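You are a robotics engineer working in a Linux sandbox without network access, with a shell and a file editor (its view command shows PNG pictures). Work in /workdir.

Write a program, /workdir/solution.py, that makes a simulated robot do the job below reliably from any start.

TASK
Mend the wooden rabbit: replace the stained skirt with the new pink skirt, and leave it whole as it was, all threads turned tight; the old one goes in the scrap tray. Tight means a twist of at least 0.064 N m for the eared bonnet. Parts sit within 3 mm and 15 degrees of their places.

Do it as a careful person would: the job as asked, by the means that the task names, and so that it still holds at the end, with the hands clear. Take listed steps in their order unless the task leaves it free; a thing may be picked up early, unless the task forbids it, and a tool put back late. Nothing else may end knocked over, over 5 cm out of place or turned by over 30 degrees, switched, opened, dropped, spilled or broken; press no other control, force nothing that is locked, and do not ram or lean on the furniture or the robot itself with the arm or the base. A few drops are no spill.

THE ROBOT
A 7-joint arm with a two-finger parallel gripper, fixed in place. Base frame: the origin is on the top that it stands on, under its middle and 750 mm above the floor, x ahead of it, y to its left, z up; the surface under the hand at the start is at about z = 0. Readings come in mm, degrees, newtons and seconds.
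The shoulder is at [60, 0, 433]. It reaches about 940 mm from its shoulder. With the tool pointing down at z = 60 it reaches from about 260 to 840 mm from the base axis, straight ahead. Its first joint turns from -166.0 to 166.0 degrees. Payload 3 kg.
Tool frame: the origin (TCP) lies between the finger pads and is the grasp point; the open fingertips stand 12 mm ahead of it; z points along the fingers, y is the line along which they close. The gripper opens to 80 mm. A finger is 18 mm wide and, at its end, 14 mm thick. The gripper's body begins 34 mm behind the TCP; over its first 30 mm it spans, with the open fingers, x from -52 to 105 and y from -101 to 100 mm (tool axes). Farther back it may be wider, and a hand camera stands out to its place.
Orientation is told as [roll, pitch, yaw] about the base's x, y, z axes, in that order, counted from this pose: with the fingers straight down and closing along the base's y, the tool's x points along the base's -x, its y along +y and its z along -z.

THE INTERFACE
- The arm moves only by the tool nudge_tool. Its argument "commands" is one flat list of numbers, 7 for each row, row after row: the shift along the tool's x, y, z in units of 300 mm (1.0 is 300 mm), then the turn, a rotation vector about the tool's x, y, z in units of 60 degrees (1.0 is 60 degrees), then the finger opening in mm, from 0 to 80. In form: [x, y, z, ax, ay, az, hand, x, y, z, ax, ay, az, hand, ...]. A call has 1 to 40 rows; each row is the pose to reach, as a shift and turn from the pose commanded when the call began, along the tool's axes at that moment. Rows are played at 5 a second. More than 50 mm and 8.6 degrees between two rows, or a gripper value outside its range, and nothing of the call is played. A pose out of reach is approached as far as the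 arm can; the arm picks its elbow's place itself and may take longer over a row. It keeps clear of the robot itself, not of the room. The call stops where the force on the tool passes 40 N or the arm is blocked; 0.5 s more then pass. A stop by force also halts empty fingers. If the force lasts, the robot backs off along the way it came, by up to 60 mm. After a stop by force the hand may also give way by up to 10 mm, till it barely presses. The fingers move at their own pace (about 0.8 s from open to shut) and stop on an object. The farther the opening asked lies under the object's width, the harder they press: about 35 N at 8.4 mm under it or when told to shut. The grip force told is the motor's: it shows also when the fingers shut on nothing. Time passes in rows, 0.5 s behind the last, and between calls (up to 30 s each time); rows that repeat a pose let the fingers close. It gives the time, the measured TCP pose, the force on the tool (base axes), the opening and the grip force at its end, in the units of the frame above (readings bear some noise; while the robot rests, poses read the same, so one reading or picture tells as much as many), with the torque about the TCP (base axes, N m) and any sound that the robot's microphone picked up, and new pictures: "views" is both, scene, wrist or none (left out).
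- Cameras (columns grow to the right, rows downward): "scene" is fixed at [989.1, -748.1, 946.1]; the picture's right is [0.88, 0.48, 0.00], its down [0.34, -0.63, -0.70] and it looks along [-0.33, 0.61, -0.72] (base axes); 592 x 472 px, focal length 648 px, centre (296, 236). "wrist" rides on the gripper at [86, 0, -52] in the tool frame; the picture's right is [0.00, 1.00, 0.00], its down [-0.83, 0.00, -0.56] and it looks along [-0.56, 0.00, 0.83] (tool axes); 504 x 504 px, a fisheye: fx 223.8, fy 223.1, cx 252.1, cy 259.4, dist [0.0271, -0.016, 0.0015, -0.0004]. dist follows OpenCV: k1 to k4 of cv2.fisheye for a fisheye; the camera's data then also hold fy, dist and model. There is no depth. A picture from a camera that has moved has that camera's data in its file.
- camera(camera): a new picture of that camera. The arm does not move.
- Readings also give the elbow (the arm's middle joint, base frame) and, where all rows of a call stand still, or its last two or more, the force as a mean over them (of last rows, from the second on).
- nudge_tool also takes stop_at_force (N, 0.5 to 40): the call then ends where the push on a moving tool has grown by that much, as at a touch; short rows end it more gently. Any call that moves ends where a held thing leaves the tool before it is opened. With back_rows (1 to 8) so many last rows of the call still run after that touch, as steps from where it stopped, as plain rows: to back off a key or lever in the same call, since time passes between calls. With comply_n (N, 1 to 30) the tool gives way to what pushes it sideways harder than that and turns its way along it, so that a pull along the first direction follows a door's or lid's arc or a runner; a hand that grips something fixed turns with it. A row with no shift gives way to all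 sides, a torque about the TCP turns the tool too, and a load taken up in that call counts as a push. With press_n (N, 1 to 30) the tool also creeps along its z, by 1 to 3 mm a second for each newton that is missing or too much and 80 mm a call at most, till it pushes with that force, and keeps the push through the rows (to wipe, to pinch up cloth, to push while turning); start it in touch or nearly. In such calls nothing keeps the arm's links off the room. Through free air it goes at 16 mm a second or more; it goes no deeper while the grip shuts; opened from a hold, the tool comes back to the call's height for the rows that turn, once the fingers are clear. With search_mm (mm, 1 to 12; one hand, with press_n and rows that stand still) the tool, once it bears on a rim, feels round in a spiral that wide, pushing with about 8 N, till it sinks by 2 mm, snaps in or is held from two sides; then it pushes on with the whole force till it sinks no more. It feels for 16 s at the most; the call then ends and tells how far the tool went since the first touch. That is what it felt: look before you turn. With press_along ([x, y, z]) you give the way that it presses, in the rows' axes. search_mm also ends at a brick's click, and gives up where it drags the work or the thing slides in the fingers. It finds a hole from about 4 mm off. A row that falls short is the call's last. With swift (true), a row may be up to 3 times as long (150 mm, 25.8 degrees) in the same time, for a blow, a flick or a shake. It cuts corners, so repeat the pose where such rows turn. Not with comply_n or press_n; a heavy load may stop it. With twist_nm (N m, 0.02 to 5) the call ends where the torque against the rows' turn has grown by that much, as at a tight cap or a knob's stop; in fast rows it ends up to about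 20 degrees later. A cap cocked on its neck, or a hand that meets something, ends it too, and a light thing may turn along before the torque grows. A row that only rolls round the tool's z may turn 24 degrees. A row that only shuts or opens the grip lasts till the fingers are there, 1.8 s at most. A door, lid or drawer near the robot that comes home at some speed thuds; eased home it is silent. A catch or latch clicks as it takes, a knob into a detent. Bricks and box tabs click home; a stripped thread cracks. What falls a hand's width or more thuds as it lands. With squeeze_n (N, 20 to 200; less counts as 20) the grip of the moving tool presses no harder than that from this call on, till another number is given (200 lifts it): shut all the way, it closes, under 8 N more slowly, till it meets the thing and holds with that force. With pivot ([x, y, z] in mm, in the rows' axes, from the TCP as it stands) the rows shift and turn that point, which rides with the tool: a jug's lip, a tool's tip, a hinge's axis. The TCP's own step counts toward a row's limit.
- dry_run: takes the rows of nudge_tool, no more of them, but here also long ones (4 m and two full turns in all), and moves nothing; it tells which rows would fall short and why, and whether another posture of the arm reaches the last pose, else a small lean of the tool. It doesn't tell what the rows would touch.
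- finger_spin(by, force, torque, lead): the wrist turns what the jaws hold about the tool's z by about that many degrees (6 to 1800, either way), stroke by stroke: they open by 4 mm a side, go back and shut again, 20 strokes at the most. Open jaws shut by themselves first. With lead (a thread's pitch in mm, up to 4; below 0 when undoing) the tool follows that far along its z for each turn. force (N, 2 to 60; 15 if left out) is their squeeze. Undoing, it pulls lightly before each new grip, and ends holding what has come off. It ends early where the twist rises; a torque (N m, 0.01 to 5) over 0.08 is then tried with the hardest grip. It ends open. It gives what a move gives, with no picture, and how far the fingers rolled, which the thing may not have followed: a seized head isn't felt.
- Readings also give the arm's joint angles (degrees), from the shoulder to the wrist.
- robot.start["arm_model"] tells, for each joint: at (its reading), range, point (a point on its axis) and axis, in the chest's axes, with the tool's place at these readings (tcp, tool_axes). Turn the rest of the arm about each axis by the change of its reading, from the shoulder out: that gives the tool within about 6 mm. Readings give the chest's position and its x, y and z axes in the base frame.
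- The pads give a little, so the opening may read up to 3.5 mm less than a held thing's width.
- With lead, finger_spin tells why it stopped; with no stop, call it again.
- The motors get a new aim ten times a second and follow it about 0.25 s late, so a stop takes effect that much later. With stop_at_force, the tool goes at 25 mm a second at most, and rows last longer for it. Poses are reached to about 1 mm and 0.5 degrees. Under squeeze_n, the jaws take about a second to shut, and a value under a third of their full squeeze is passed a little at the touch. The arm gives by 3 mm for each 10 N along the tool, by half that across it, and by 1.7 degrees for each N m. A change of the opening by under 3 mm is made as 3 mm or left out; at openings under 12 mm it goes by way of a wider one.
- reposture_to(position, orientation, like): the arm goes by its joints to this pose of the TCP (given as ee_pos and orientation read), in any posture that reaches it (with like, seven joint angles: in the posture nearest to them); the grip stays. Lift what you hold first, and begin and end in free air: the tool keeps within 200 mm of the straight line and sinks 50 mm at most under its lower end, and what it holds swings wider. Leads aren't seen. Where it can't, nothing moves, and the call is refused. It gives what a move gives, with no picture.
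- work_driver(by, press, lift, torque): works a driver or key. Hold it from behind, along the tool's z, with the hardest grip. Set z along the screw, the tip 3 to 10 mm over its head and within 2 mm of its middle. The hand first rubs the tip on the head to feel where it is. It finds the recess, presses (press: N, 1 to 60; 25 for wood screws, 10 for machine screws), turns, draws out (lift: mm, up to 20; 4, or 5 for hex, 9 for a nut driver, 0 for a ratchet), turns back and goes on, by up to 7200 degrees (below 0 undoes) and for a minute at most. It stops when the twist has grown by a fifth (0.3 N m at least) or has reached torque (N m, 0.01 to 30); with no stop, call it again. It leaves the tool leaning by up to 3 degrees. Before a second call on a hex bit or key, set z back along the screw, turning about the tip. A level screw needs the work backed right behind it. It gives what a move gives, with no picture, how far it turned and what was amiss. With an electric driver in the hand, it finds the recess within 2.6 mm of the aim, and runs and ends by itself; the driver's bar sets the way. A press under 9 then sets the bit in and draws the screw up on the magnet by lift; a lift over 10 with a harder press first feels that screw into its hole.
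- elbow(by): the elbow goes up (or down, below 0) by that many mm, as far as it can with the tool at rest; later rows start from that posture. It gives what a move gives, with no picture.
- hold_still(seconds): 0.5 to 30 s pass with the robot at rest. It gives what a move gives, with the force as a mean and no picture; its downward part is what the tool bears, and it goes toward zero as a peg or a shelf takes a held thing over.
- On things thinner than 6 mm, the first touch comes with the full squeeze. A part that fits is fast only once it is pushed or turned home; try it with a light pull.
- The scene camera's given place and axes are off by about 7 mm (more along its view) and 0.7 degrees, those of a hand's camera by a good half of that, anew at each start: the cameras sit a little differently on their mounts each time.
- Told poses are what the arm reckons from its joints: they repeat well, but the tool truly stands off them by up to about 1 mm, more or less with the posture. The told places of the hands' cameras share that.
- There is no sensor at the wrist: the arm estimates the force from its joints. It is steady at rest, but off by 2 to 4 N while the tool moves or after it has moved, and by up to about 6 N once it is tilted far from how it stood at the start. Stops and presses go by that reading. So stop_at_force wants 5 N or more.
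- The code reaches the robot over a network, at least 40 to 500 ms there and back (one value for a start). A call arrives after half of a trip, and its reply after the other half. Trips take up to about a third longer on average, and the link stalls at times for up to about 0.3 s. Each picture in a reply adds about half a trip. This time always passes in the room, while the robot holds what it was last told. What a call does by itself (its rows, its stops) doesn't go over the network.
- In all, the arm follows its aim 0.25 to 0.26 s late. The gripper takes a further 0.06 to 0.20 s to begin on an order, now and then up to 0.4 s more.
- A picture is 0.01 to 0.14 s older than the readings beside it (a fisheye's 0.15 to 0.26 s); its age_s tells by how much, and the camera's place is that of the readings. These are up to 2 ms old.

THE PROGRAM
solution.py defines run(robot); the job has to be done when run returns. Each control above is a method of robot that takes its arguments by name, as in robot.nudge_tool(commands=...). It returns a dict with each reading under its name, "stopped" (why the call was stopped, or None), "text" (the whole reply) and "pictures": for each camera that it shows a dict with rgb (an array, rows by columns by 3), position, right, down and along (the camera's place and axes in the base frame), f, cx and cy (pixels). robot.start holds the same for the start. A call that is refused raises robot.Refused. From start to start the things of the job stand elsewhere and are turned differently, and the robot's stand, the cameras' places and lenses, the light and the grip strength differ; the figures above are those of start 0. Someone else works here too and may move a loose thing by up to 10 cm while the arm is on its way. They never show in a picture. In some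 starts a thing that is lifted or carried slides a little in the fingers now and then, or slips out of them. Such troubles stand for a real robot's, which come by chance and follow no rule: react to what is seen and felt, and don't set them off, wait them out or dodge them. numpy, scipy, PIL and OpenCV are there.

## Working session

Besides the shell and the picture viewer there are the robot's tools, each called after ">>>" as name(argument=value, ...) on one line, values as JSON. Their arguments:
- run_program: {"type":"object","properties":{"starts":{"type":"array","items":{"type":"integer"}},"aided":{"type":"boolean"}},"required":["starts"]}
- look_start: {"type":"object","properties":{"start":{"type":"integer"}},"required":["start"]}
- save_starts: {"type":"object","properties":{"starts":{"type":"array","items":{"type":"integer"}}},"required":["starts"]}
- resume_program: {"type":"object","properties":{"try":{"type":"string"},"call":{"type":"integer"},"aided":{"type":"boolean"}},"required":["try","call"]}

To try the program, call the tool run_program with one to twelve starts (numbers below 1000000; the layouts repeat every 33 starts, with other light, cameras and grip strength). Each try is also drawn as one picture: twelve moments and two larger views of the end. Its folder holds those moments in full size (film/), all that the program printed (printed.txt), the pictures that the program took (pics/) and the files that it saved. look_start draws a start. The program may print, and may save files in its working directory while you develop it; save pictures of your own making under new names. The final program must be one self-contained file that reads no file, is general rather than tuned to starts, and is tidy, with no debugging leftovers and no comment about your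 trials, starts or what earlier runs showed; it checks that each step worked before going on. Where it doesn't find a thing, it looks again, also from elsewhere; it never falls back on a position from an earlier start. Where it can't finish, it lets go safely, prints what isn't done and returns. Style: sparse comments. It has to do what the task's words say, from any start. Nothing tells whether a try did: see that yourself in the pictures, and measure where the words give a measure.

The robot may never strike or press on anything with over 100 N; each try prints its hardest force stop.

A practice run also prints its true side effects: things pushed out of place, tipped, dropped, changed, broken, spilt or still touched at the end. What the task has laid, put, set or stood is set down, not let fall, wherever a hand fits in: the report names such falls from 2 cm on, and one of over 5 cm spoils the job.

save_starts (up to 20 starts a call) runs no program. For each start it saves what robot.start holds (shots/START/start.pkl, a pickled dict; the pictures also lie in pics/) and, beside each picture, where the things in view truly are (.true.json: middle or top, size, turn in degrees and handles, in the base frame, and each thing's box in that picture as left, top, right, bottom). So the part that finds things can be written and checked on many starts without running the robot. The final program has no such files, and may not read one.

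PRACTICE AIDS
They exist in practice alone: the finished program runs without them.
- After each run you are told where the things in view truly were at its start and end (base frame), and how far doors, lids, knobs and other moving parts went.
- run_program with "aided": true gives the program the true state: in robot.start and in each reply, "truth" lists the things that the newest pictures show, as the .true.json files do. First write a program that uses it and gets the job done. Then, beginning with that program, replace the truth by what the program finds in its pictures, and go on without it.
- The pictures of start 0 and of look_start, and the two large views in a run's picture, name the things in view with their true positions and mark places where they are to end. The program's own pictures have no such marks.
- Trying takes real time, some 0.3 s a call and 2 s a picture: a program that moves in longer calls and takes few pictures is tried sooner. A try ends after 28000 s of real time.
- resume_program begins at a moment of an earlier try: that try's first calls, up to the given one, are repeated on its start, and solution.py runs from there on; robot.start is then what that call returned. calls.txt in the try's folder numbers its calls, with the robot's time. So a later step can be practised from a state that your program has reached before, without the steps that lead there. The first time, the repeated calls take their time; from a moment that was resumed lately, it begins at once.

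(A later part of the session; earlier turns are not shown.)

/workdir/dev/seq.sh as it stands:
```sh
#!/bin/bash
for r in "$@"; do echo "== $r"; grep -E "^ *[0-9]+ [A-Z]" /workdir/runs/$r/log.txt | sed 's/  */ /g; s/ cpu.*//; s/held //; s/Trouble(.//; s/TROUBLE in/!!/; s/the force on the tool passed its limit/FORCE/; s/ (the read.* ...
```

>>> run_program(starts=[118,119,120,121,122,123,124,125,126,127], aided=true)

```text
start 118: the program ran to its end; ended at 1105 s after 571 calls; force stops 0; side effects: none; picture: runs/048_start118/film.png
truly, at the start (base frame, mm): rabbit stand middle [672.0, -12.0, 86.0], turned 98.0 degrees; pink skirt middle [653.0, -221.0, 25.0], turned -164.0 degrees; blue bodice middle [676.0, -12.0, 91.0], turned 98.0 degrees; ruff collar middle [672.0, -12.0, 115.0], turned 98.0 degrees; wooden rabbit head middle [676.0, -12.0, 140.0], turned 98.0 degrees; eared bonnet middle [672.0, -12.0, 194.0], turned 98.0 degrees; stained skirt middle [672.0, -12.0, 47.0], turned 98.0 degrees; scrap tray top [660.0, 125.0, 4.0], turned 90.0 degrees; doll ear middle [269.0, -163.0, 224.0], turned to 0.1 degrees (shut -60.0, open 60.0); far doll arm middle [297.0, -209.0, 67.0], turned to 0.0 degrees (shut -40.0, open 170.0); pink ribbon roll middle [351.0, -336.0, 19.0], turned -90.0 degrees; lace roll middle [335.0, -299.0, 18.0], turned -90.0 degrees; felt rabbit doll middle [230.0, -211.0, 106.0], turned -90.0 degrees; grey ribbon roll middle [310.0, -285.0, 20.0], turned -90.0 degrees; bead-head pin middle [337.0, -449.0, 53.0], turned -90.0 degrees; bead-head pin middle [351.0, -456.0, 50.0], turned -90.0 degrees
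truly, at the end (base frame, mm): rabbit stand middle [673.0, -13.0, 86.0], turned 88.0 degrees; pink skirt middle [674.0, -13.0, 47.0], turned -3.0 degrees; blue bodice middle [677.0, -12.0, 91.0], turned 89.0 degrees; ruff collar middle [674.0, -13.0, 115.0], turned 89.0 degrees; wooden rabbit head middle [677.0, -12.0, 140.0], turned 88.0 degrees; eared bonnet middle [673.0, -13.0, 194.0], turned 88.0 degrees; stained skirt middle [654.0, 131.0, 29.0], turned -48.0 degrees; scrap tray top [660.0, 125.0, 4.0], turned 90.0 degrees; ball of yarn middle [448.0, 1.0, 49.0], turned -83.0 degrees; scrap tray middle [660.0, 125.0, 11.0], turned 90.0 degrees; ball of yarn middle [379.0, 67.0, 104.0], turned -70.0 degrees; ball of yarn middle [427.0, 153.0, 55.0], turned 99.0 degrees; wicker basket middle [390.0, 70.0, 43.0], turned -82.0 degrees; doll ear middle [269.0, -163.0, 224.0], turned to 0.1 degrees (shut -60.0, open 60.0)
truly, parts that move: doll ear turns from -60 (shut) to 60 (open) degrees: 0.1 at the start, 0.1 to 0.1 on the way, 0.1 at the end; far doll arm turns from -40 (shut) to 170 (open) degrees: 0 at the start, 0 to 0 on the way, 0 at the end; doll ear turns from -60 (shut) to 60 (open) degrees: 0.1 at the start, 0.1 to 0.1 on the way, 0.1 at the end; doll ear turns from -60 (shut) to 60 (open) degrees: 0.1 at the start, 0.1 to 0.1 on the way, 0.1 at the end; doll leg turns from -12 (shut) to 85 (open) degrees: -0.1 at the start, -0.1 to -0.1 on the way, -0.1 at the end

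start 119: the program ran to its end; ended at 1193 s after 567 calls; force stops 0; side effects: none; picture: runs/048_start119/film.png
truly, at the start (base frame, mm): rabbit stand middle [635.0, -21.0, 86.0], turned 110.0 degrees; pink skirt middle [607.0, -201.0, 25.0], turned 37.0 degrees; blue bodice middle [639.0, -19.0, 91.0], turned 110.0 degrees; ruff collar middle [635.0, -21.0, 115.0], turned 110.0 degrees; wooden rabbit head middle [639.0, -19.0, 140.0], turned 110.0 degrees; eared bonnet middle [635.0, -21.0, 194.0], turned 110.0 degrees; stained skirt middle [635.0, -21.0, 47.0], turned 110.0 degrees; scrap tray top [660.0, 125.0, 4.0], turned 90.0 degrees; doll ear middle [269.0, -163.0, 224.0], turned to 0.1 degrees (shut -60.0, open 60.0); doll ear middle [195.0, -161.0, 224.0], turned to 0.1 degrees (shut -60.0, open 60.0); bead-head pin middle [337.0, -470.0, 59.0], turned -90.0 degrees; bead-head pin middle [337.0, -449.0, 53.0], turned -90.0 degrees; bead-head pin middle [330.0, -448.0, 52.0], turned -90.0 degrees; bead-head pin middle [351.0, -456.0, 50.0], turned -90.0 degrees; bead-head pin middle [336.0, -458.0, 50.0], turned -90.0 degrees; felt rabbit doll middle [230.0, -211.0, 106.0], turned -90.0 degrees
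truly, at the end (base frame, mm): rabbit stand middle [636.0, -22.0, 86.0], turned 99.0 degrees; pink skirt middle [636.0, -22.0, 47.0], turned 28.0 degrees; blue bodice middle [640.0, -22.0, 91.0], turned 98.0 degrees; ruff collar middle [635.0, -21.0, 115.0], turned 99.0 degrees; wooden rabbit head middle [640.0, -21.0, 140.0], turned 98.0 degrees; eared bonnet middle [636.0, -22.0, 194.0], turned 99.0 degrees; stained skirt middle [646.0, 115.0, 29.0], turned 24.0 degrees; scrap tray top [660.0, 125.0, 4.0], turned 90.0 degrees; ball of yarn middle [379.0, 67.0, 104.0], turned -70.0 degrees; ball of yarn middle [427.0, 153.0, 55.0], turned 99.0 degrees; ball of yarn middle [448.0, 1.0, 49.0], turned -83.0 degrees; scrap tray middle [660.0, 125.0, 11.0], turned 90.0 degrees; wicker basket middle [390.0, 70.0, 43.0], turned -82.0 degrees; ball of yarn middle [337.0, -14.0, 53.0], turned 110.0 degrees; ball of yarn middle [320.0, 137.0, 48.0], turned -94.0 degrees; doll ear middle [269.0, -163.0, 224.0], turned to 0.1 degrees (shut -60.0, open 60.0)
truly, parts that move: doll ear turns from -60 (shut) to 60 (open) degrees: 0.1 at the start, 0.1 to 0.1 on the way, 0.1 at the end; doll ear turns from -60 (shut) to 60 (open) degrees: 0.1 at the start, 0.1 to 0.1 on the way, 0.1 at the end; doll ear turns from -60 (shut) to 60 (open) degrees: 0.1 at the start, 0.1 to 0.1 on the way, 0.1 at the end; far doll arm turns from -40 (shut) to 170 (open) degrees: 0 at the start, 0 to 0 on the way, 0 at the end; doll leg turns from -12 (shut) to 85 (open) degrees: -0.1 at the start, -0.1 to -0.1 on the way, -0.1 at the end

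start 120: the program ran to its end; ended at 1127 s after 601 calls; force stops 0; side effects: none; picture: runs/048_start120/film.png
truly, at the start (base frame, mm): rabbit stand middle [647.0, -124.0, 86.0], turned 141.0 degrees; pink skirt middle [583.0, -266.0, 25.0], turned 94.0 degrees; blue bodice middle [650.0, -121.0, 91.0], turned 141.0 degrees; ruff collar middle [647.0, -124.0, 115.0], turned 141.0 degrees; wooden rabbit head middle [650.0, -121.0, 140.0], turned 141.0 degrees; eared bonnet middle [647.0, -124.0, 194.0], turned 141.0 degrees; stained skirt middle [647.0, -124.0, 47.0], turned 141.0 degrees; scrap tray top [660.0, 125.0, 4.0], turned 90.0 degrees; ball of yarn middle [379.0, 67.0, 104.0], turned -70.0 degrees; ball of yarn middle [448.0, 1.0, 49.0], turned -83.0 degrees; doll ear middle [269.0, -163.0, 224.0], turned to 0.1 degrees (shut -60.0, open 60.0); ball of yarn middle [337.0, -14.0, 53.0], turned 110.0 degrees; ball of yarn middle [427.0, 153.0, 55.0], turned 99.0 degrees; wicker basket middle [390.0, 70.0, 43.0], turned -82.0 degrees; doll ear middle [195.0, -161.0, 224.0], turned to 0.1 degrees (shut -60.0, open 60.0); scrap tray middle [660.0, 125.0, 11.0], turned 90.0 degrees
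truly, at the end (base frame, mm): rabbit stand middle [651.0, -119.0, 86.0], turned 154.0 degrees; pink skirt middle [651.0, -118.0, 47.0], turned -133.0 degrees; blue bodice middle [653.0, -116.0, 91.0], turned 155.0 degrees; ruff collar middle [651.0, -119.0, 115.0], turned -123.0 degrees; wooden rabbit head middle [652.0, -116.0, 140.0], turned 158.0 degrees; eared bonnet middle [651.0, -119.0, 194.0], turned 154.0 degrees; stained skirt middle [648.0, 135.0, 29.0], turned -115.0 degrees; scrap tray top [660.0, 125.0, 4.0], turned 90.0 degrees; doll ear middle [269.0, -163.0, 224.0], turned to 0.1 degrees (shut -60.0, open 60.0); ball of yarn middle [448.0, 1.0, 49.0], turned -83.0 degrees; ball of yarn middle [379.0, 67.0, 104.0], turned -70.0 degrees; ball of yarn middle [337.0, -14.0, 53.0], turned 110.0 degrees; wicker basket middle [390.0, 70.0, 43.0], turned -82.0 degrees; doll ear middle [195.0, -161.0, 224.0], turned to 0.1 degrees (shut -60.0, open 60.0); ball of yarn middle [427.0, 153.0, 55.0], turned 99.0 degrees; far doll arm middle [297.0, -209.0, 67.0], turned to 0.0 degrees (shut -40.0, open 170.0)
truly, parts that move: doll ear turns from -60 (shut) to 60 (open) degrees: 0.1 at the start, 0.1 to 0.1 on the way, 0.1 at the end; doll ear turns from -60 (shut) to 60 (open) degrees: 0.1 at the start, 0.1 to 0.1 on the way, 0.1 at the end; doll ear turns from -60 (shut) to 60 (open) degrees: 0.1 at the start, 0.1 to 0.1 on the way, 0.1 at the end; far doll arm turns from -40 (shut) to 170 (open) degrees: 0 at the start, 0 to 0 on the way, 0 at the end; doll leg turns from -12 (shut) to 85 (open) degrees: -0.1 at the start, -0.1 to -0.1 on the way, -0.1 at the end
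Setback: the fingers missed the collar.

start 121: the program ran to its end; ended at 2300 s after 1092 calls; force stops 0; side effects: none; picture: runs/048_start121/film.png
truly, at the start (base frame, mm): rabbit stand middle [666.0, -183.0, 86.0], turned 96.0 degrees; pink skirt middle [734.0, -20.0, 25.0], turned -17.0 degrees; blue bodice middle [669.0, -183.0, 91.0], turned 96.0 degrees; ruff collar middle [666.0, -183.0, 115.0], turned 96.0 degrees; wooden rabbit head middle [669.0, -183.0, 140.0], turned 96.0 degrees; eared bonnet middle [666.0, -183.0, 194.0], turned 96.0 degrees; stained skirt middle [666.0, -183.0, 47.0], turned 96.0 degrees; scrap tray top [660.0, 125.0, 4.0], turned 90.0 degrees; ball of yarn middle [379.0, 67.0, 104.0], turned -70.0 degrees; ball of yarn middle [427.0, 153.0, 55.0], turned 99.0 degrees; ball of yarn middle [320.0, 137.0, 48.0], turned -94.0 degrees; wicker basket middle [390.0, 70.0, 43.0], turned -82.0 degrees; ball of yarn middle [448.0, 1.0, 49.0], turned -83.0 degrees; ball of yarn middle [337.0, -14.0, 53.0], turned 110.0 degrees; doll ear middle [269.0, -163.0, 224.0], turned to 0.1 degrees (shut -60.0, open 60.0)
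truly, at the end (base frame, mm): rabbit stand middle [674.0, -176.0, 86.0], turned 31.0 degrees; pink skirt middle [674.0, -177.0, 47.0], turned -50.0 degrees; blue bodice middle [678.0, -177.0, 91.0], turned 67.0 degrees; ruff collar middle [674.0, -177.0, 115.0], turned 6.0 degrees; wooden rabbit head middle [678.0, -178.0, 140.0], turned 68.0 degrees; eared bonnet middle [554.0, -199.0, 33.0], turned -20.0 degrees; stained skirt middle [642.0, 111.0, 29.0], turned 55.0 degrees; scrap tray top [660.0, 125.0, 4.0], turned 90.0 degrees; ball of yarn middle [448.0, 1.0, 49.0], turned -83.0 degrees; ball of yarn middle [379.0, 67.0, 104.0], turned -70.0 degrees; doll ear middle [269.0, -163.0, 224.0], turned to 0.1 degrees (shut -60.0, open 60.0); scrap tray middle [660.0, 125.0, 11.0], turned 90.0 degrees; ball of yarn middle [337.0, -14.0, 53.0], turned 110.0 degrees; far doll arm middle [297.0, -209.0, 67.0], turned to 0.0 degrees (shut -40.0, open 170.0); wicker basket middle [390.0, 70.0, 43.0], turned -82.0 degrees; lace roll middle [335.0, -299.0, 18.0], turned -90.0 degrees
truly, parts that move: doll ear turns from -60 (shut) to 60 (open) degrees: 0.1 at the start, 0.1 to 0.1 on the way, 0.1 at the end; doll ear turns from -60 (shut) to 60 (open) degrees: 0.1 at the start, 0.1 to 0.1 on the way, 0.1 at the end; doll ear turns from -60 (shut) to 60 (open) degrees: 0.1 at the start, 0.1 to 0.1 on the way, 0.1 at the end; far doll arm turns from -40 (shut) to 170 (open) degrees: 0 at the start, 0 to 0 on the way, 0 at the end; doll leg turns from -12 (shut) to 85 (open) degrees: -0.1 at the start, -0.1 to -0.1 on the way, -0.1 at the end
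Setback: the bonnet is not where it was.
TIME CAP

start 122: the program ran to its end; ended at 1009 s after 572 calls; force stops 0; side effects: none; picture: runs/048_start122/film.png
truly, at the start (base frame, mm): rabbit stand middle [642.0, -31.0, 86.0], turned 65.0 degrees; pink skirt middle [479.0, -175.0, 25.0], turned -79.0 degrees; blue bodice middle [645.0, -33.0, 91.0], turned 65.0 degrees; ruff collar middle [642.0, -31.0, 115.0], turned 65.0 degrees; wooden rabbit head middle [645.0, -33.0, 140.0], turned 65.0 degrees; eared bonnet middle [642.0, -31.0, 194.0], turned 65.0 degrees; stained skirt middle [642.0, -31.0, 47.0], turned 65.0 degrees; scrap tray top [660.0, 125.0, 4.0], turned 90.0 degrees; doll ear middle [269.0, -163.0, 224.0], turned to 0.1 degrees (shut -60.0, open 60.0); doll ear middle [195.0, -161.0, 224.0], turned to 0.1 degrees (shut -60.0, open 60.0); felt rabbit doll middle [230.0, -211.0, 106.0], turned -90.0 degrees; far doll arm middle [297.0, -209.0, 67.0], turned to 0.0 degrees (shut -40.0, open 170.0); doll skirt middle [227.0, -235.0, 50.0], its own corners [[177.0, -216.0, 6.0], [168.0, -348.0, 36.0], [268.0, -344.0, 33.0], [278.0, -169.0, 11.0]], 49% lying open; near doll arm middle [165.0, -205.0, 67.0], turned to 0.0 degrees (shut -40.0, open 170.0); grey ribbon roll middle [310.0, -285.0, 20.0], turned -90.0 degrees; lace roll middle [335.0, -299.0, 18.0], turned -90.0 degrees
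truly, at the end (base frame, mm): rabbit stand middle [644.0, -32.0, 86.0], turned 53.0 degrees; pink skirt middle [645.0, -32.0, 47.0], turned -99.0 degrees; blue bodice middle [648.0, -34.0, 91.0], turned 54.0 degrees; ruff collar middle [644.0, -31.0, 115.0], turned 52.0 degrees; wooden rabbit head middle [647.0, -34.0, 140.0], turned 52.0 degrees; eared bonnet middle [644.0, -32.0, 194.0], turned 51.0 degrees; stained skirt middle [642.0, 110.0, 29.0], turned -12.0 degrees; scrap tray top [660.0, 125.0, 4.0], turned 90.0 degrees; scrap tray middle [660.0, 125.0, 11.0], turned 90.0 degrees; ball of yarn middle [379.0, 67.0, 104.0], turned -70.0 degrees; ball of yarn middle [448.0, 1.0, 49.0], turned -83.0 degrees; ball of yarn middle [427.0, 153.0, 55.0], turned 99.0 degrees; wicker basket middle [390.0, 70.0, 43.0], turned -82.0 degrees; ball of yarn middle [337.0, -14.0, 53.0], turned 110.0 degrees; ball of yarn middle [320.0, 137.0, 48.0], turned -94.0 degrees
truly, parts that move: doll ear turns from -60 (shut) to 60 (open) degrees: 0.1 at the start, 0.1 to 0.1 on the way, 0.1 at the end; doll ear turns from -60 (shut) to 60 (open) degrees: 0.1 at the start, 0.1 to 0.1 on the way, 0.1 at the end; far doll arm turns from -40 (shut) to 170 (open) degrees: 0 at the start, 0 to 0 on the way, 0 at the end; near doll arm turns from -40 (shut) to 170 (open) degrees: 0 at the start, 0 to 0 on the way, 0 at the end; doll ear turns from -60 (shut) to 60 (open) degrees: 0.1 at the start, 0.1 to 0.1 on the way, 0.1 at the end; doll leg turns from -12 (shut) to 85 (open) degrees: -0.1 at the start, -0.1 to -0.1 on the way, -0.1 at the end
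Setback: the stained skirt is not where it was.

start 123: the program ran to its end; ended at 1085 s after 550 calls; force stops 0; side effects: none; picture: runs/048_start123/film.png
truly, at the start (base frame, mm): rabbit stand middle [695.0, -29.0, 86.0], turned 63.0 degrees; pink skirt middle [647.0, -194.0, 25.0], turned -170.0 degrees; blue bodice middle [698.0, -30.0, 91.0], turned 63.0 degrees; ruff collar middle [695.0, -29.0, 115.0], turned 63.0 degrees; wooden rabbit head middle [698.0, -30.0, 140.0], turned 63.0 degrees; eared bonnet middle [695.0, -29.0, 194.0], turned 63.0 degrees; stained skirt middle [695.0, -29.0, 47.0], turned 63.0 degrees; scrap tray top [660.0, 125.0, 4.0], turned 90.0 degrees; doll ear middle [269.0, -163.0, 224.0], turned to 0.1 degrees (shut -60.0, open 60.0); doll ear middle [195.0, -161.0, 224.0], turned to 0.1 degrees (shut -60.0, open 60.0); far doll arm middle [297.0, -209.0, 67.0], turned to 0.0 degrees (shut -40.0, open 170.0); felt rabbit doll middle [230.0, -211.0, 106.0], turned -90.0 degrees; lace roll middle [335.0, -299.0, 18.0], turned -90.0 degrees; pink ribbon roll middle [351.0, -336.0, 19.0], turned -90.0 degrees; grey ribbon roll middle [310.0, -285.0, 20.0], turned -90.0 degrees; bead-head pin middle [338.0, -449.0, 53.0], turned -90.0 degrees
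truly, at the end (base frame, mm): rabbit stand middle [696.0, -25.0, 86.0], turned 51.0 degrees; pink skirt middle [697.0, -26.0, 47.0], turned -119.0 degrees; blue bodice middle [700.0, -28.0, 91.0], turned 51.0 degrees; ruff collar middle [696.0, -25.0, 115.0], turned 48.0 degrees; wooden rabbit head middle [699.0, -28.0, 140.0], turned 50.0 degrees; eared bonnet middle [696.0, -25.0, 194.0], turned 49.0 degrees; stained skirt middle [641.0, 112.0, 29.0], turned 62.0 degrees; scrap tray top [660.0, 125.0, 4.0], turned 90.0 degrees; doll ear middle [269.0, -163.0, 224.0], turned to 0.1 degrees (shut -60.0, open 60.0); ball of yarn middle [448.0, 1.0, 49.0], turned -83.0 degrees; ball of yarn middle [379.0, 67.0, 104.0], turned -70.0 degrees; ball of yarn middle [337.0, -14.0, 53.0], turned 110.0 degrees; doll ear middle [195.0, -161.0, 224.0], turned to 0.1 degrees (shut -60.0, open 60.0); wicker basket middle [390.0, 70.0, 43.0], turned -82.0 degrees; far doll arm middle [297.0, -209.0, 67.0], turned to 0.0 degrees (shut -40.0, open 170.0); ball of yarn middle [427.0, 153.0, 55.0], turned 99.0 degrees
truly, parts that move: doll ear turns from -60 (shut) to 60 (open) degrees: 0.1 at the start, 0.1 to 0.1 on the way, 0.1 at the end; doll ear turns from -60 (shut) to 60 (open) degrees: 0.1 at the start, 0.1 to 0.1 on the way, 0.1 at the end; far doll arm turns from -40 (shut) to 170 (open) degrees: 0 at the start, 0 to 0 on the way, 0 at the end; doll ear turns from -60 (shut) to 60 (open) degrees: 0.1 at the start, 0.1 to 0.1 on the way, 0.1 at the end; doll leg turns from -12 (shut) to 85 (open) degrees: -0.1 at the start, -0.1 to -0.1 on the way, -0.1 at the end

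start 124: the program ran to its end; ended at 1139 s after 555 calls; force stops 0; side effects: none; picture: runs/048_start124/film.png
truly, at the start (base frame, mm): rabbit stand middle [715.0, -108.0, 86.0], turned 69.0 degrees; pink skirt middle [539.0, -170.0, 25.0], turned -39.0 degrees; blue bodice middle [718.0, -110.0, 91.0], turned 69.0 degrees; ruff collar middle [715.0, -108.0, 115.0], turned 69.0 degrees; wooden rabbit head middle [718.0, -110.0, 140.0], turned 69.0 degrees; eared bonnet middle [715.0, -108.0, 194.0], turned 69.0 degrees; stained skirt middle [715.0, -108.0, 47.0], turned 69.0 degrees; scrap tray top [660.0, 125.0, 4.0], turned 90.0 degrees; doll ear middle [269.0, -163.0, 224.0], turned to 0.1 degrees (shut -60.0, open 60.0); ball of yarn middle [379.0, 67.0, 104.0], turned -70.0 degrees; doll ear middle [195.0, -161.0, 224.0], turned to 0.1 degrees (shut -60.0, open 60.0); ball of yarn middle [448.0, 1.0, 49.0], turned -83.0 degrees; ball of yarn middle [337.0, -14.0, 53.0], turned 110.0 degrees; wicker basket middle [390.0, 70.0, 43.0], turned -82.0 degrees; ball of yarn middle [427.0, 153.0, 55.0], turned 99.0 degrees; far doll arm middle [297.0, -209.0, 67.0], turned to 0.0 degrees (shut -40.0, open 170.0)
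truly, at the end (base frame, mm): rabbit stand middle [712.0, -108.0, 86.0], turned 60.0 degrees; pink skirt middle [712.0, -107.0, 47.0], turned -127.0 degrees; blue bodice middle [716.0, -109.0, 91.0], turned 60.0 degrees; ruff collar middle [712.0, -108.0, 115.0], turned 59.0 degrees; wooden rabbit head middle [715.0, -110.0, 140.0], turned 60.0 degrees; eared bonnet middle [712.0, -108.0, 194.0], turned 58.0 degrees; stained skirt middle [645.0, 135.0, 29.0], turned -48.0 degrees; scrap tray top [660.0, 125.0, 4.0], turned 90.0 degrees; doll ear middle [269.0, -163.0, 224.0], turned to 0.1 degrees (shut -60.0, open 60.0); ball of yarn middle [448.0, 1.0, 49.0], turned -83.0 degrees; far doll arm middle [297.0, -209.0, 67.0], turned to 0.0 degrees (shut -40.0, open 170.0); pink ribbon roll middle [351.0, -336.0, 19.0], turned -90.0 degrees; lace roll middle [335.0, -299.0, 18.0], turned -90.0 degrees
truly, parts that move: doll ear turns from -60 (shut) to 60 (open) degrees: 0.1 at the start, 0.1 to 0.1 on the way, 0.1 at the end; doll ear turns from -60 (shut) to 60 (open) degrees: 0.1 at the start, 0.1 to 0.1 on the way, 0.1 at the end; far doll arm turns from -40 (shut) to 170 (open) degrees: 0 at the start, 0 to 0 on the way, 0 at the end; doll ear turns from -60 (shut) to 60 (open) degrees: 0.1 at the start, 0.1 to 0.1 on the way, 0.1 at the end; doll leg turns from -12 (shut) to 85 (open) degrees: -0.1 at the start, -0.1 to -0.1 on the way, -0.1 at the end

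start 125: the program ran to its end; ended at 1068 s after 563 calls; force stops 0; side effects: none; picture: runs/048_start125/film.png
truly, at the start (base frame, mm): rabbit stand middle [659.0, -102.0, 86.0], turned 97.0 degrees; pink skirt middle [630.0, -285.0, 25.0], turned 110.0 degrees; blue bodice middle [663.0, -101.0, 91.0], turned 97.0 degrees; ruff collar middle [659.0, -102.0, 115.0], turned 97.0 degrees; wooden rabbit head middle [663.0, -101.0, 140.0], turned 97.0 degrees; eared bonnet middle [659.0, -102.0, 194.0], turned 97.0 degrees; stained skirt middle [659.0, -102.0, 47.0], turned 97.0 degrees; scrap tray top [660.0, 125.0, 4.0], turned 90.0 degrees; doll ear middle [269.0, -163.0, 224.0], turned to 0.1 degrees (shut -60.0, open 60.0); doll ear middle [195.0, -161.0, 224.0], turned to 0.1 degrees (shut -60.0, open 60.0); felt rabbit doll middle [230.0, -211.0, 106.0], turned -90.0 degrees; far doll arm middle [297.0, -209.0, 67.0], turned to 0.0 degrees (shut -40.0, open 170.0); doll skirt middle [227.0, -235.0, 50.0], its own corners [[177.0, -216.0, 6.0], [168.0, -348.0, 36.0], [268.0, -344.0, 33.0], [278.0, -169.0, 11.0]], 49% lying open; near doll arm middle [165.0, -205.0, 67.0], turned to 0.0 degrees (shut -40.0, open 170.0); grey ribbon roll middle [310.0, -285.0, 20.0], turned -90.0 degrees; doll leg middle [261.0, -364.0, 21.0], turned to -0.1 degrees (shut -12.0, open 85.0)
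truly, at the end (base frame, mm): rabbit stand middle [659.0, -99.0, 86.0], turned 86.0 degrees; pink skirt middle [659.0, -99.0, 47.0], turned -75.0 degrees; blue bodice middle [662.0, -99.0, 91.0], turned 85.0 degrees; ruff collar middle [658.0, -99.0, 115.0], turned 90.0 degrees; wooden rabbit head middle [662.0, -99.0, 140.0], turned 85.0 degrees; eared bonnet middle [659.0, -99.0, 194.0], turned 84.0 degrees; stained skirt middle [656.0, 128.0, 29.0], turned -180.0 degrees; scrap tray top [660.0, 125.0, 4.0], turned 90.0 degrees; scrap tray middle [660.0, 125.0, 11.0], turned 90.0 degrees; ball of yarn middle [448.0, 1.0, 49.0], turned -83.0 degrees; ball of yarn middle [379.0, 67.0, 104.0], turned -70.0 degrees; ball of yarn middle [427.0, 153.0, 55.0], turned 99.0 degrees; wicker basket middle [390.0, 70.0, 43.0], turned -82.0 degrees; ball of yarn middle [337.0, -14.0, 53.0], turned 110.0 degrees; doll ear middle [269.0, -163.0, 224.0], turned to 0.1 degrees (shut -60.0, open 60.0)
truly, parts that move: doll ear turns from -60 (shut) to 60 (open) degrees: 0.1 at the start, 0.1 to 0.1 on the way, 0.1 at the end; doll ear turns from -60 (shut) to 60 (open) degrees: 0.1 at the start, 0.1 to 0.1 on the way, 0.1 at the end; far doll arm turns from -40 (shut) to 170 (open) degrees: 0 at the start, 0 to 0 on the way, 0 at the end; near doll arm turns from -40 (shut) to 170 (open) degrees: 0 at the start, 0 to 0 on the way, 0 at the end; doll leg turns from -12 (shut) to 85 (open) degrees: -0.1 at the start, -0.1 to -0.1 on the way, -0.1 at the end; doll ear turns from -60 (shut) to 60 (open) degrees: 0.1 at the start, 0.1 to 0.1 on the way, 0.1 at the end

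start 126: the program ran to its end; ended at 1678 s after 853 calls; force stops 0; side effects: none; picture: runs/048_start126/film.png
truly, at the start (base frame, mm): rabbit stand middle [668.0, -120.0, 86.0], turned 128.0 degrees; pink skirt middle [536.0, -194.0, 25.0], turned 79.0 degrees; blue bodice middle [671.0, -118.0, 91.0], turned 128.0 degrees; ruff collar middle [668.0, -120.0, 115.0], turned 128.0 degrees; wooden rabbit head middle [671.0, -118.0, 140.0], turned 128.0 degrees; eared bonnet middle [668.0, -120.0, 194.0], turned 128.0 degrees; stained skirt middle [668.0, -120.0, 47.0], turned 128.0 degrees; scrap tray top [660.0, 125.0, 4.0], turned 90.0 degrees; ball of yarn middle [379.0, 67.0, 104.0], turned -70.0 degrees; ball of yarn middle [427.0, 153.0, 55.0], turned 99.0 degrees; ball of yarn middle [320.0, 137.0, 48.0], turned -94.0 degrees; wicker basket middle [390.0, 70.0, 43.0], turned -82.0 degrees; ball of yarn middle [448.0, 1.0, 49.0], turned -83.0 degrees; ball of yarn middle [337.0, -14.0, 53.0], turned 110.0 degrees; scrap tray middle [660.0, 125.0, 11.0], turned 90.0 degrees; doll ear middle [269.0, -163.0, 224.0], turned to 0.1 degrees (shut -60.0, open 60.0)
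truly, at the end (base frame, mm): rabbit stand middle [666.0, -125.0, 86.0], turned 117.0 degrees; pink skirt middle [665.0, -125.0, 47.0], turned 30.0 degrees; blue bodice middle [669.0, -124.0, 91.0], turned 117.0 degrees; ruff collar middle [666.0, -126.0, 115.0], turned 120.0 degrees; wooden rabbit head middle [669.0, -124.0, 140.0], turned 115.0 degrees; eared bonnet middle [666.0, -125.0, 194.0], turned 117.0 degrees; stained skirt middle [646.0, 135.0, 29.0], turned -160.0 degrees; scrap tray top [660.0, 125.0, 4.0], turned 90.0 degrees; scrap tray middle [660.0, 125.0, 11.0], turned 90.0 degrees; ball of yarn middle [448.0, 1.0, 49.0], turned -83.0 degrees; ball of yarn middle [379.0, 67.0, 104.0], turned -70.0 degrees; ball of yarn middle [427.0, 153.0, 55.0], turned 99.0 degrees; wicker basket middle [390.0, 70.0, 43.0], turned -82.0 degrees; ball of yarn middle [337.0, -14.0, 53.0], turned 110.0 degrees
truly, parts that move: doll ear turns from -60 (shut) to 60 (open) degrees: 0.1 at the start, 0.1 to 0.1 on the way, 0.1 at the end; doll ear turns from -60 (shut) to 60 (open) degrees: 0.1 at the start, 0.1 to 0.1 on the way, 0.1 at the end; doll ear turns from -60 (shut) to 60 (open) degrees: 0.1 at the start, 0.1 to 0.1 on the way, 0.1 at the end; far doll arm turns from -40 (shut) to 170 (open) degrees: 0 at the start, 0 to 0 on the way, 0 at the end; doll leg turns from -12 (shut) to 85 (open) degrees: -0.1 at the start, -0.1 to -0.1 on the way, -0.1 at the end
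Setback: the part slipped in the fingers.
Setback: the part slipped in the fingers.
Setback: the part slipped in the fingers.
Setback: the head has slid in the fingers.

start 127: the program ran to its end; ended at 1098 s after 590 calls; force stops 0; side effects: none; picture: runs/048_start127/film.png
truly, at the start (base frame, mm): rabbit stand middle [649.0, -26.0, 86.0], turned 88.0 degrees; pink skirt middle [492.0, -177.0, 25.0], turned 23.0 degrees; blue bodice middle [652.0, -26.0, 91.0], turned 88.0 degrees; ruff collar middle [649.0, -26.0, 115.0], turned 88.0 degrees; wooden rabbit head middle [652.0, -26.0, 140.0], turned 88.0 degrees; eared bonnet middle [649.0, -26.0, 194.0], turned 88.0 degrees; stained skirt middle [649.0, -26.0, 47.0], turned 88.0 degrees; scrap tray top [660.0, 125.0, 4.0], turned 90.0 degrees; doll ear middle [269.0, -163.0, 224.0], turned to 0.1 degrees (shut -60.0, open 60.0); doll ear middle [195.0, -161.0, 224.0], turned to 0.1 degrees (shut -60.0, open 60.0); far doll arm middle [297.0, -209.0, 67.0], turned to 0.0 degrees (shut -40.0, open 170.0); felt rabbit doll middle [230.0, -211.0, 106.0], turned -90.0 degrees; bead-head pin middle [337.0, -470.0, 59.0], turned -90.0 degrees; bead-head pin middle [349.0, -482.0, 58.0], turned -90.0 degrees; pink ribbon roll middle [351.0, -336.0, 19.0], turned -90.0 degrees; lace roll middle [335.0, -299.0, 18.0], turned -90.0 degrees
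truly, at the end (base frame, mm): rabbit stand middle [648.0, -27.0, 86.0], turned 76.0 degrees; pink skirt middle [648.0, -27.0, 47.0], turned 29.0 degrees; blue bodice middle [652.0, -28.0, 91.0], turned 76.0 degrees; ruff collar middle [648.0, -28.0, 115.0], turned -84.0 degrees; wooden rabbit head middle [652.0, -28.0, 140.0], turned 76.0 degrees; eared bonnet middle [648.0, -27.0, 194.0], turned 77.0 degrees; stained skirt middle [651.0, 116.0, 29.0], turned 23.0 degrees; scrap tray top [660.0, 125.0, 4.0], turned 90.0 degrees; ball of yarn middle [448.0, 1.0, 49.0], turned -83.0 degrees; ball of yarn middle [379.0, 67.0, 104.0], turned -70.0 degrees; scrap tray middle [660.0, 125.0, 11.0], turned 90.0 degrees; ball of yarn middle [427.0, 153.0, 55.0], turned 99.0 degrees; doll ear middle [269.0, -163.0, 224.0], turned to 0.1 degrees (shut -60.0, open 60.0); wicker basket middle [390.0, 70.0, 43.0], turned -82.0 degrees; ball of yarn middle [337.0, -14.0, 53.0], turned 110.0 degrees
truly, parts that move: doll ear turns from -60 (shut) to 60 (open) degrees: 0.1 at the start, 0.1 to 0.1 on the way, 0.1 at the end; doll ear turns from -60 (shut) to 60 (open) degrees: 0.1 at the start, 0.1 to 0.1 on the way, 0.1 at the end; far doll arm turns from -40 (shut) to 170 (open) degrees: 0 at the start, 0 to 0 on the way, 0 at the end; doll ear turns from -60 (shut) to 60 (open) degrees: 0.1 at the start, 0.1 to 0.1 on the way, 0.1 at the end; doll leg turns from -12 (shut) to 85 (open) degrees: -0.1 at the start, -0.1 to -0.1 on the way, -0.1 at the end
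Setback: the part slipped in the fingers.
```

```bash
cd /workdir; ls runs | tail -15; N=6000 dev/seq.sh 048_start121
```

```text
047_start112
047_start113
047_start115
047_start116
047_start117
048_start118
048_start119
048_start120
048_start121
048_start122
048_start123
048_start124
048_start125
048_start126
048_start127
== 048_start121
 0 SURVEY; 67 TAKE_OFF bonnet; 175 PARK bonnet; 221 INSPECT; 244 TAKE_OFF head; 281 PARK head; 328 TAKE_OFF collar; 358 PARK collar; 396 TAKE_OFF bodice; 430 PARK bodice; 481 TAKE_OFF old; 518 SCRAP old; 564 FETCH pink; 590 PUT_ON pink; 650 FETCH bodice; 677 PUT_ON bodice; 741 FETCH collar; 772 PUT_ON collar; 816 FETCH head; 843 PUT_ON head; 903 INSPECT; 924 FETCH bonnet; 940 !! fetch the bonnet is not where it was'); 950 FIND bonnet; 981 FETCH bonnet; 1014 PARK bonnet; 1064 FIND bonnet; 1105 FETCH bonnet; 1133 PUT_ON bonnet; 1251 INSPECT; 1277 TAKE_OFF bonnet; 1382 PARK bonnet; 1426 INSPECT; 1444 TAKE_OFF head; 1482 PARK head; 1526 TAKE_OFF collar; 1558 PARK collar; 1606 TAKE_OFF bodice; 1637 PUT_ON bodice; 1709 FETCH collar; 1741 PUT_ON collar; 1802 FETCH head; 1830 PUT_ON head; 1886 INSPECT; 1907 TAKE_OFF head; 1940 PARK head; 1980 TAKE_OFF collar; 2014 PARK collar; 2062 TAKE_OFF bodice; 2092 PUT_ON bodice; 2130 FETCH collar; 2158 PUT_ON collar; 2219 FETCH head; 2248 PUT_ON head; 2300 TIME CAP; 2300 END;
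```

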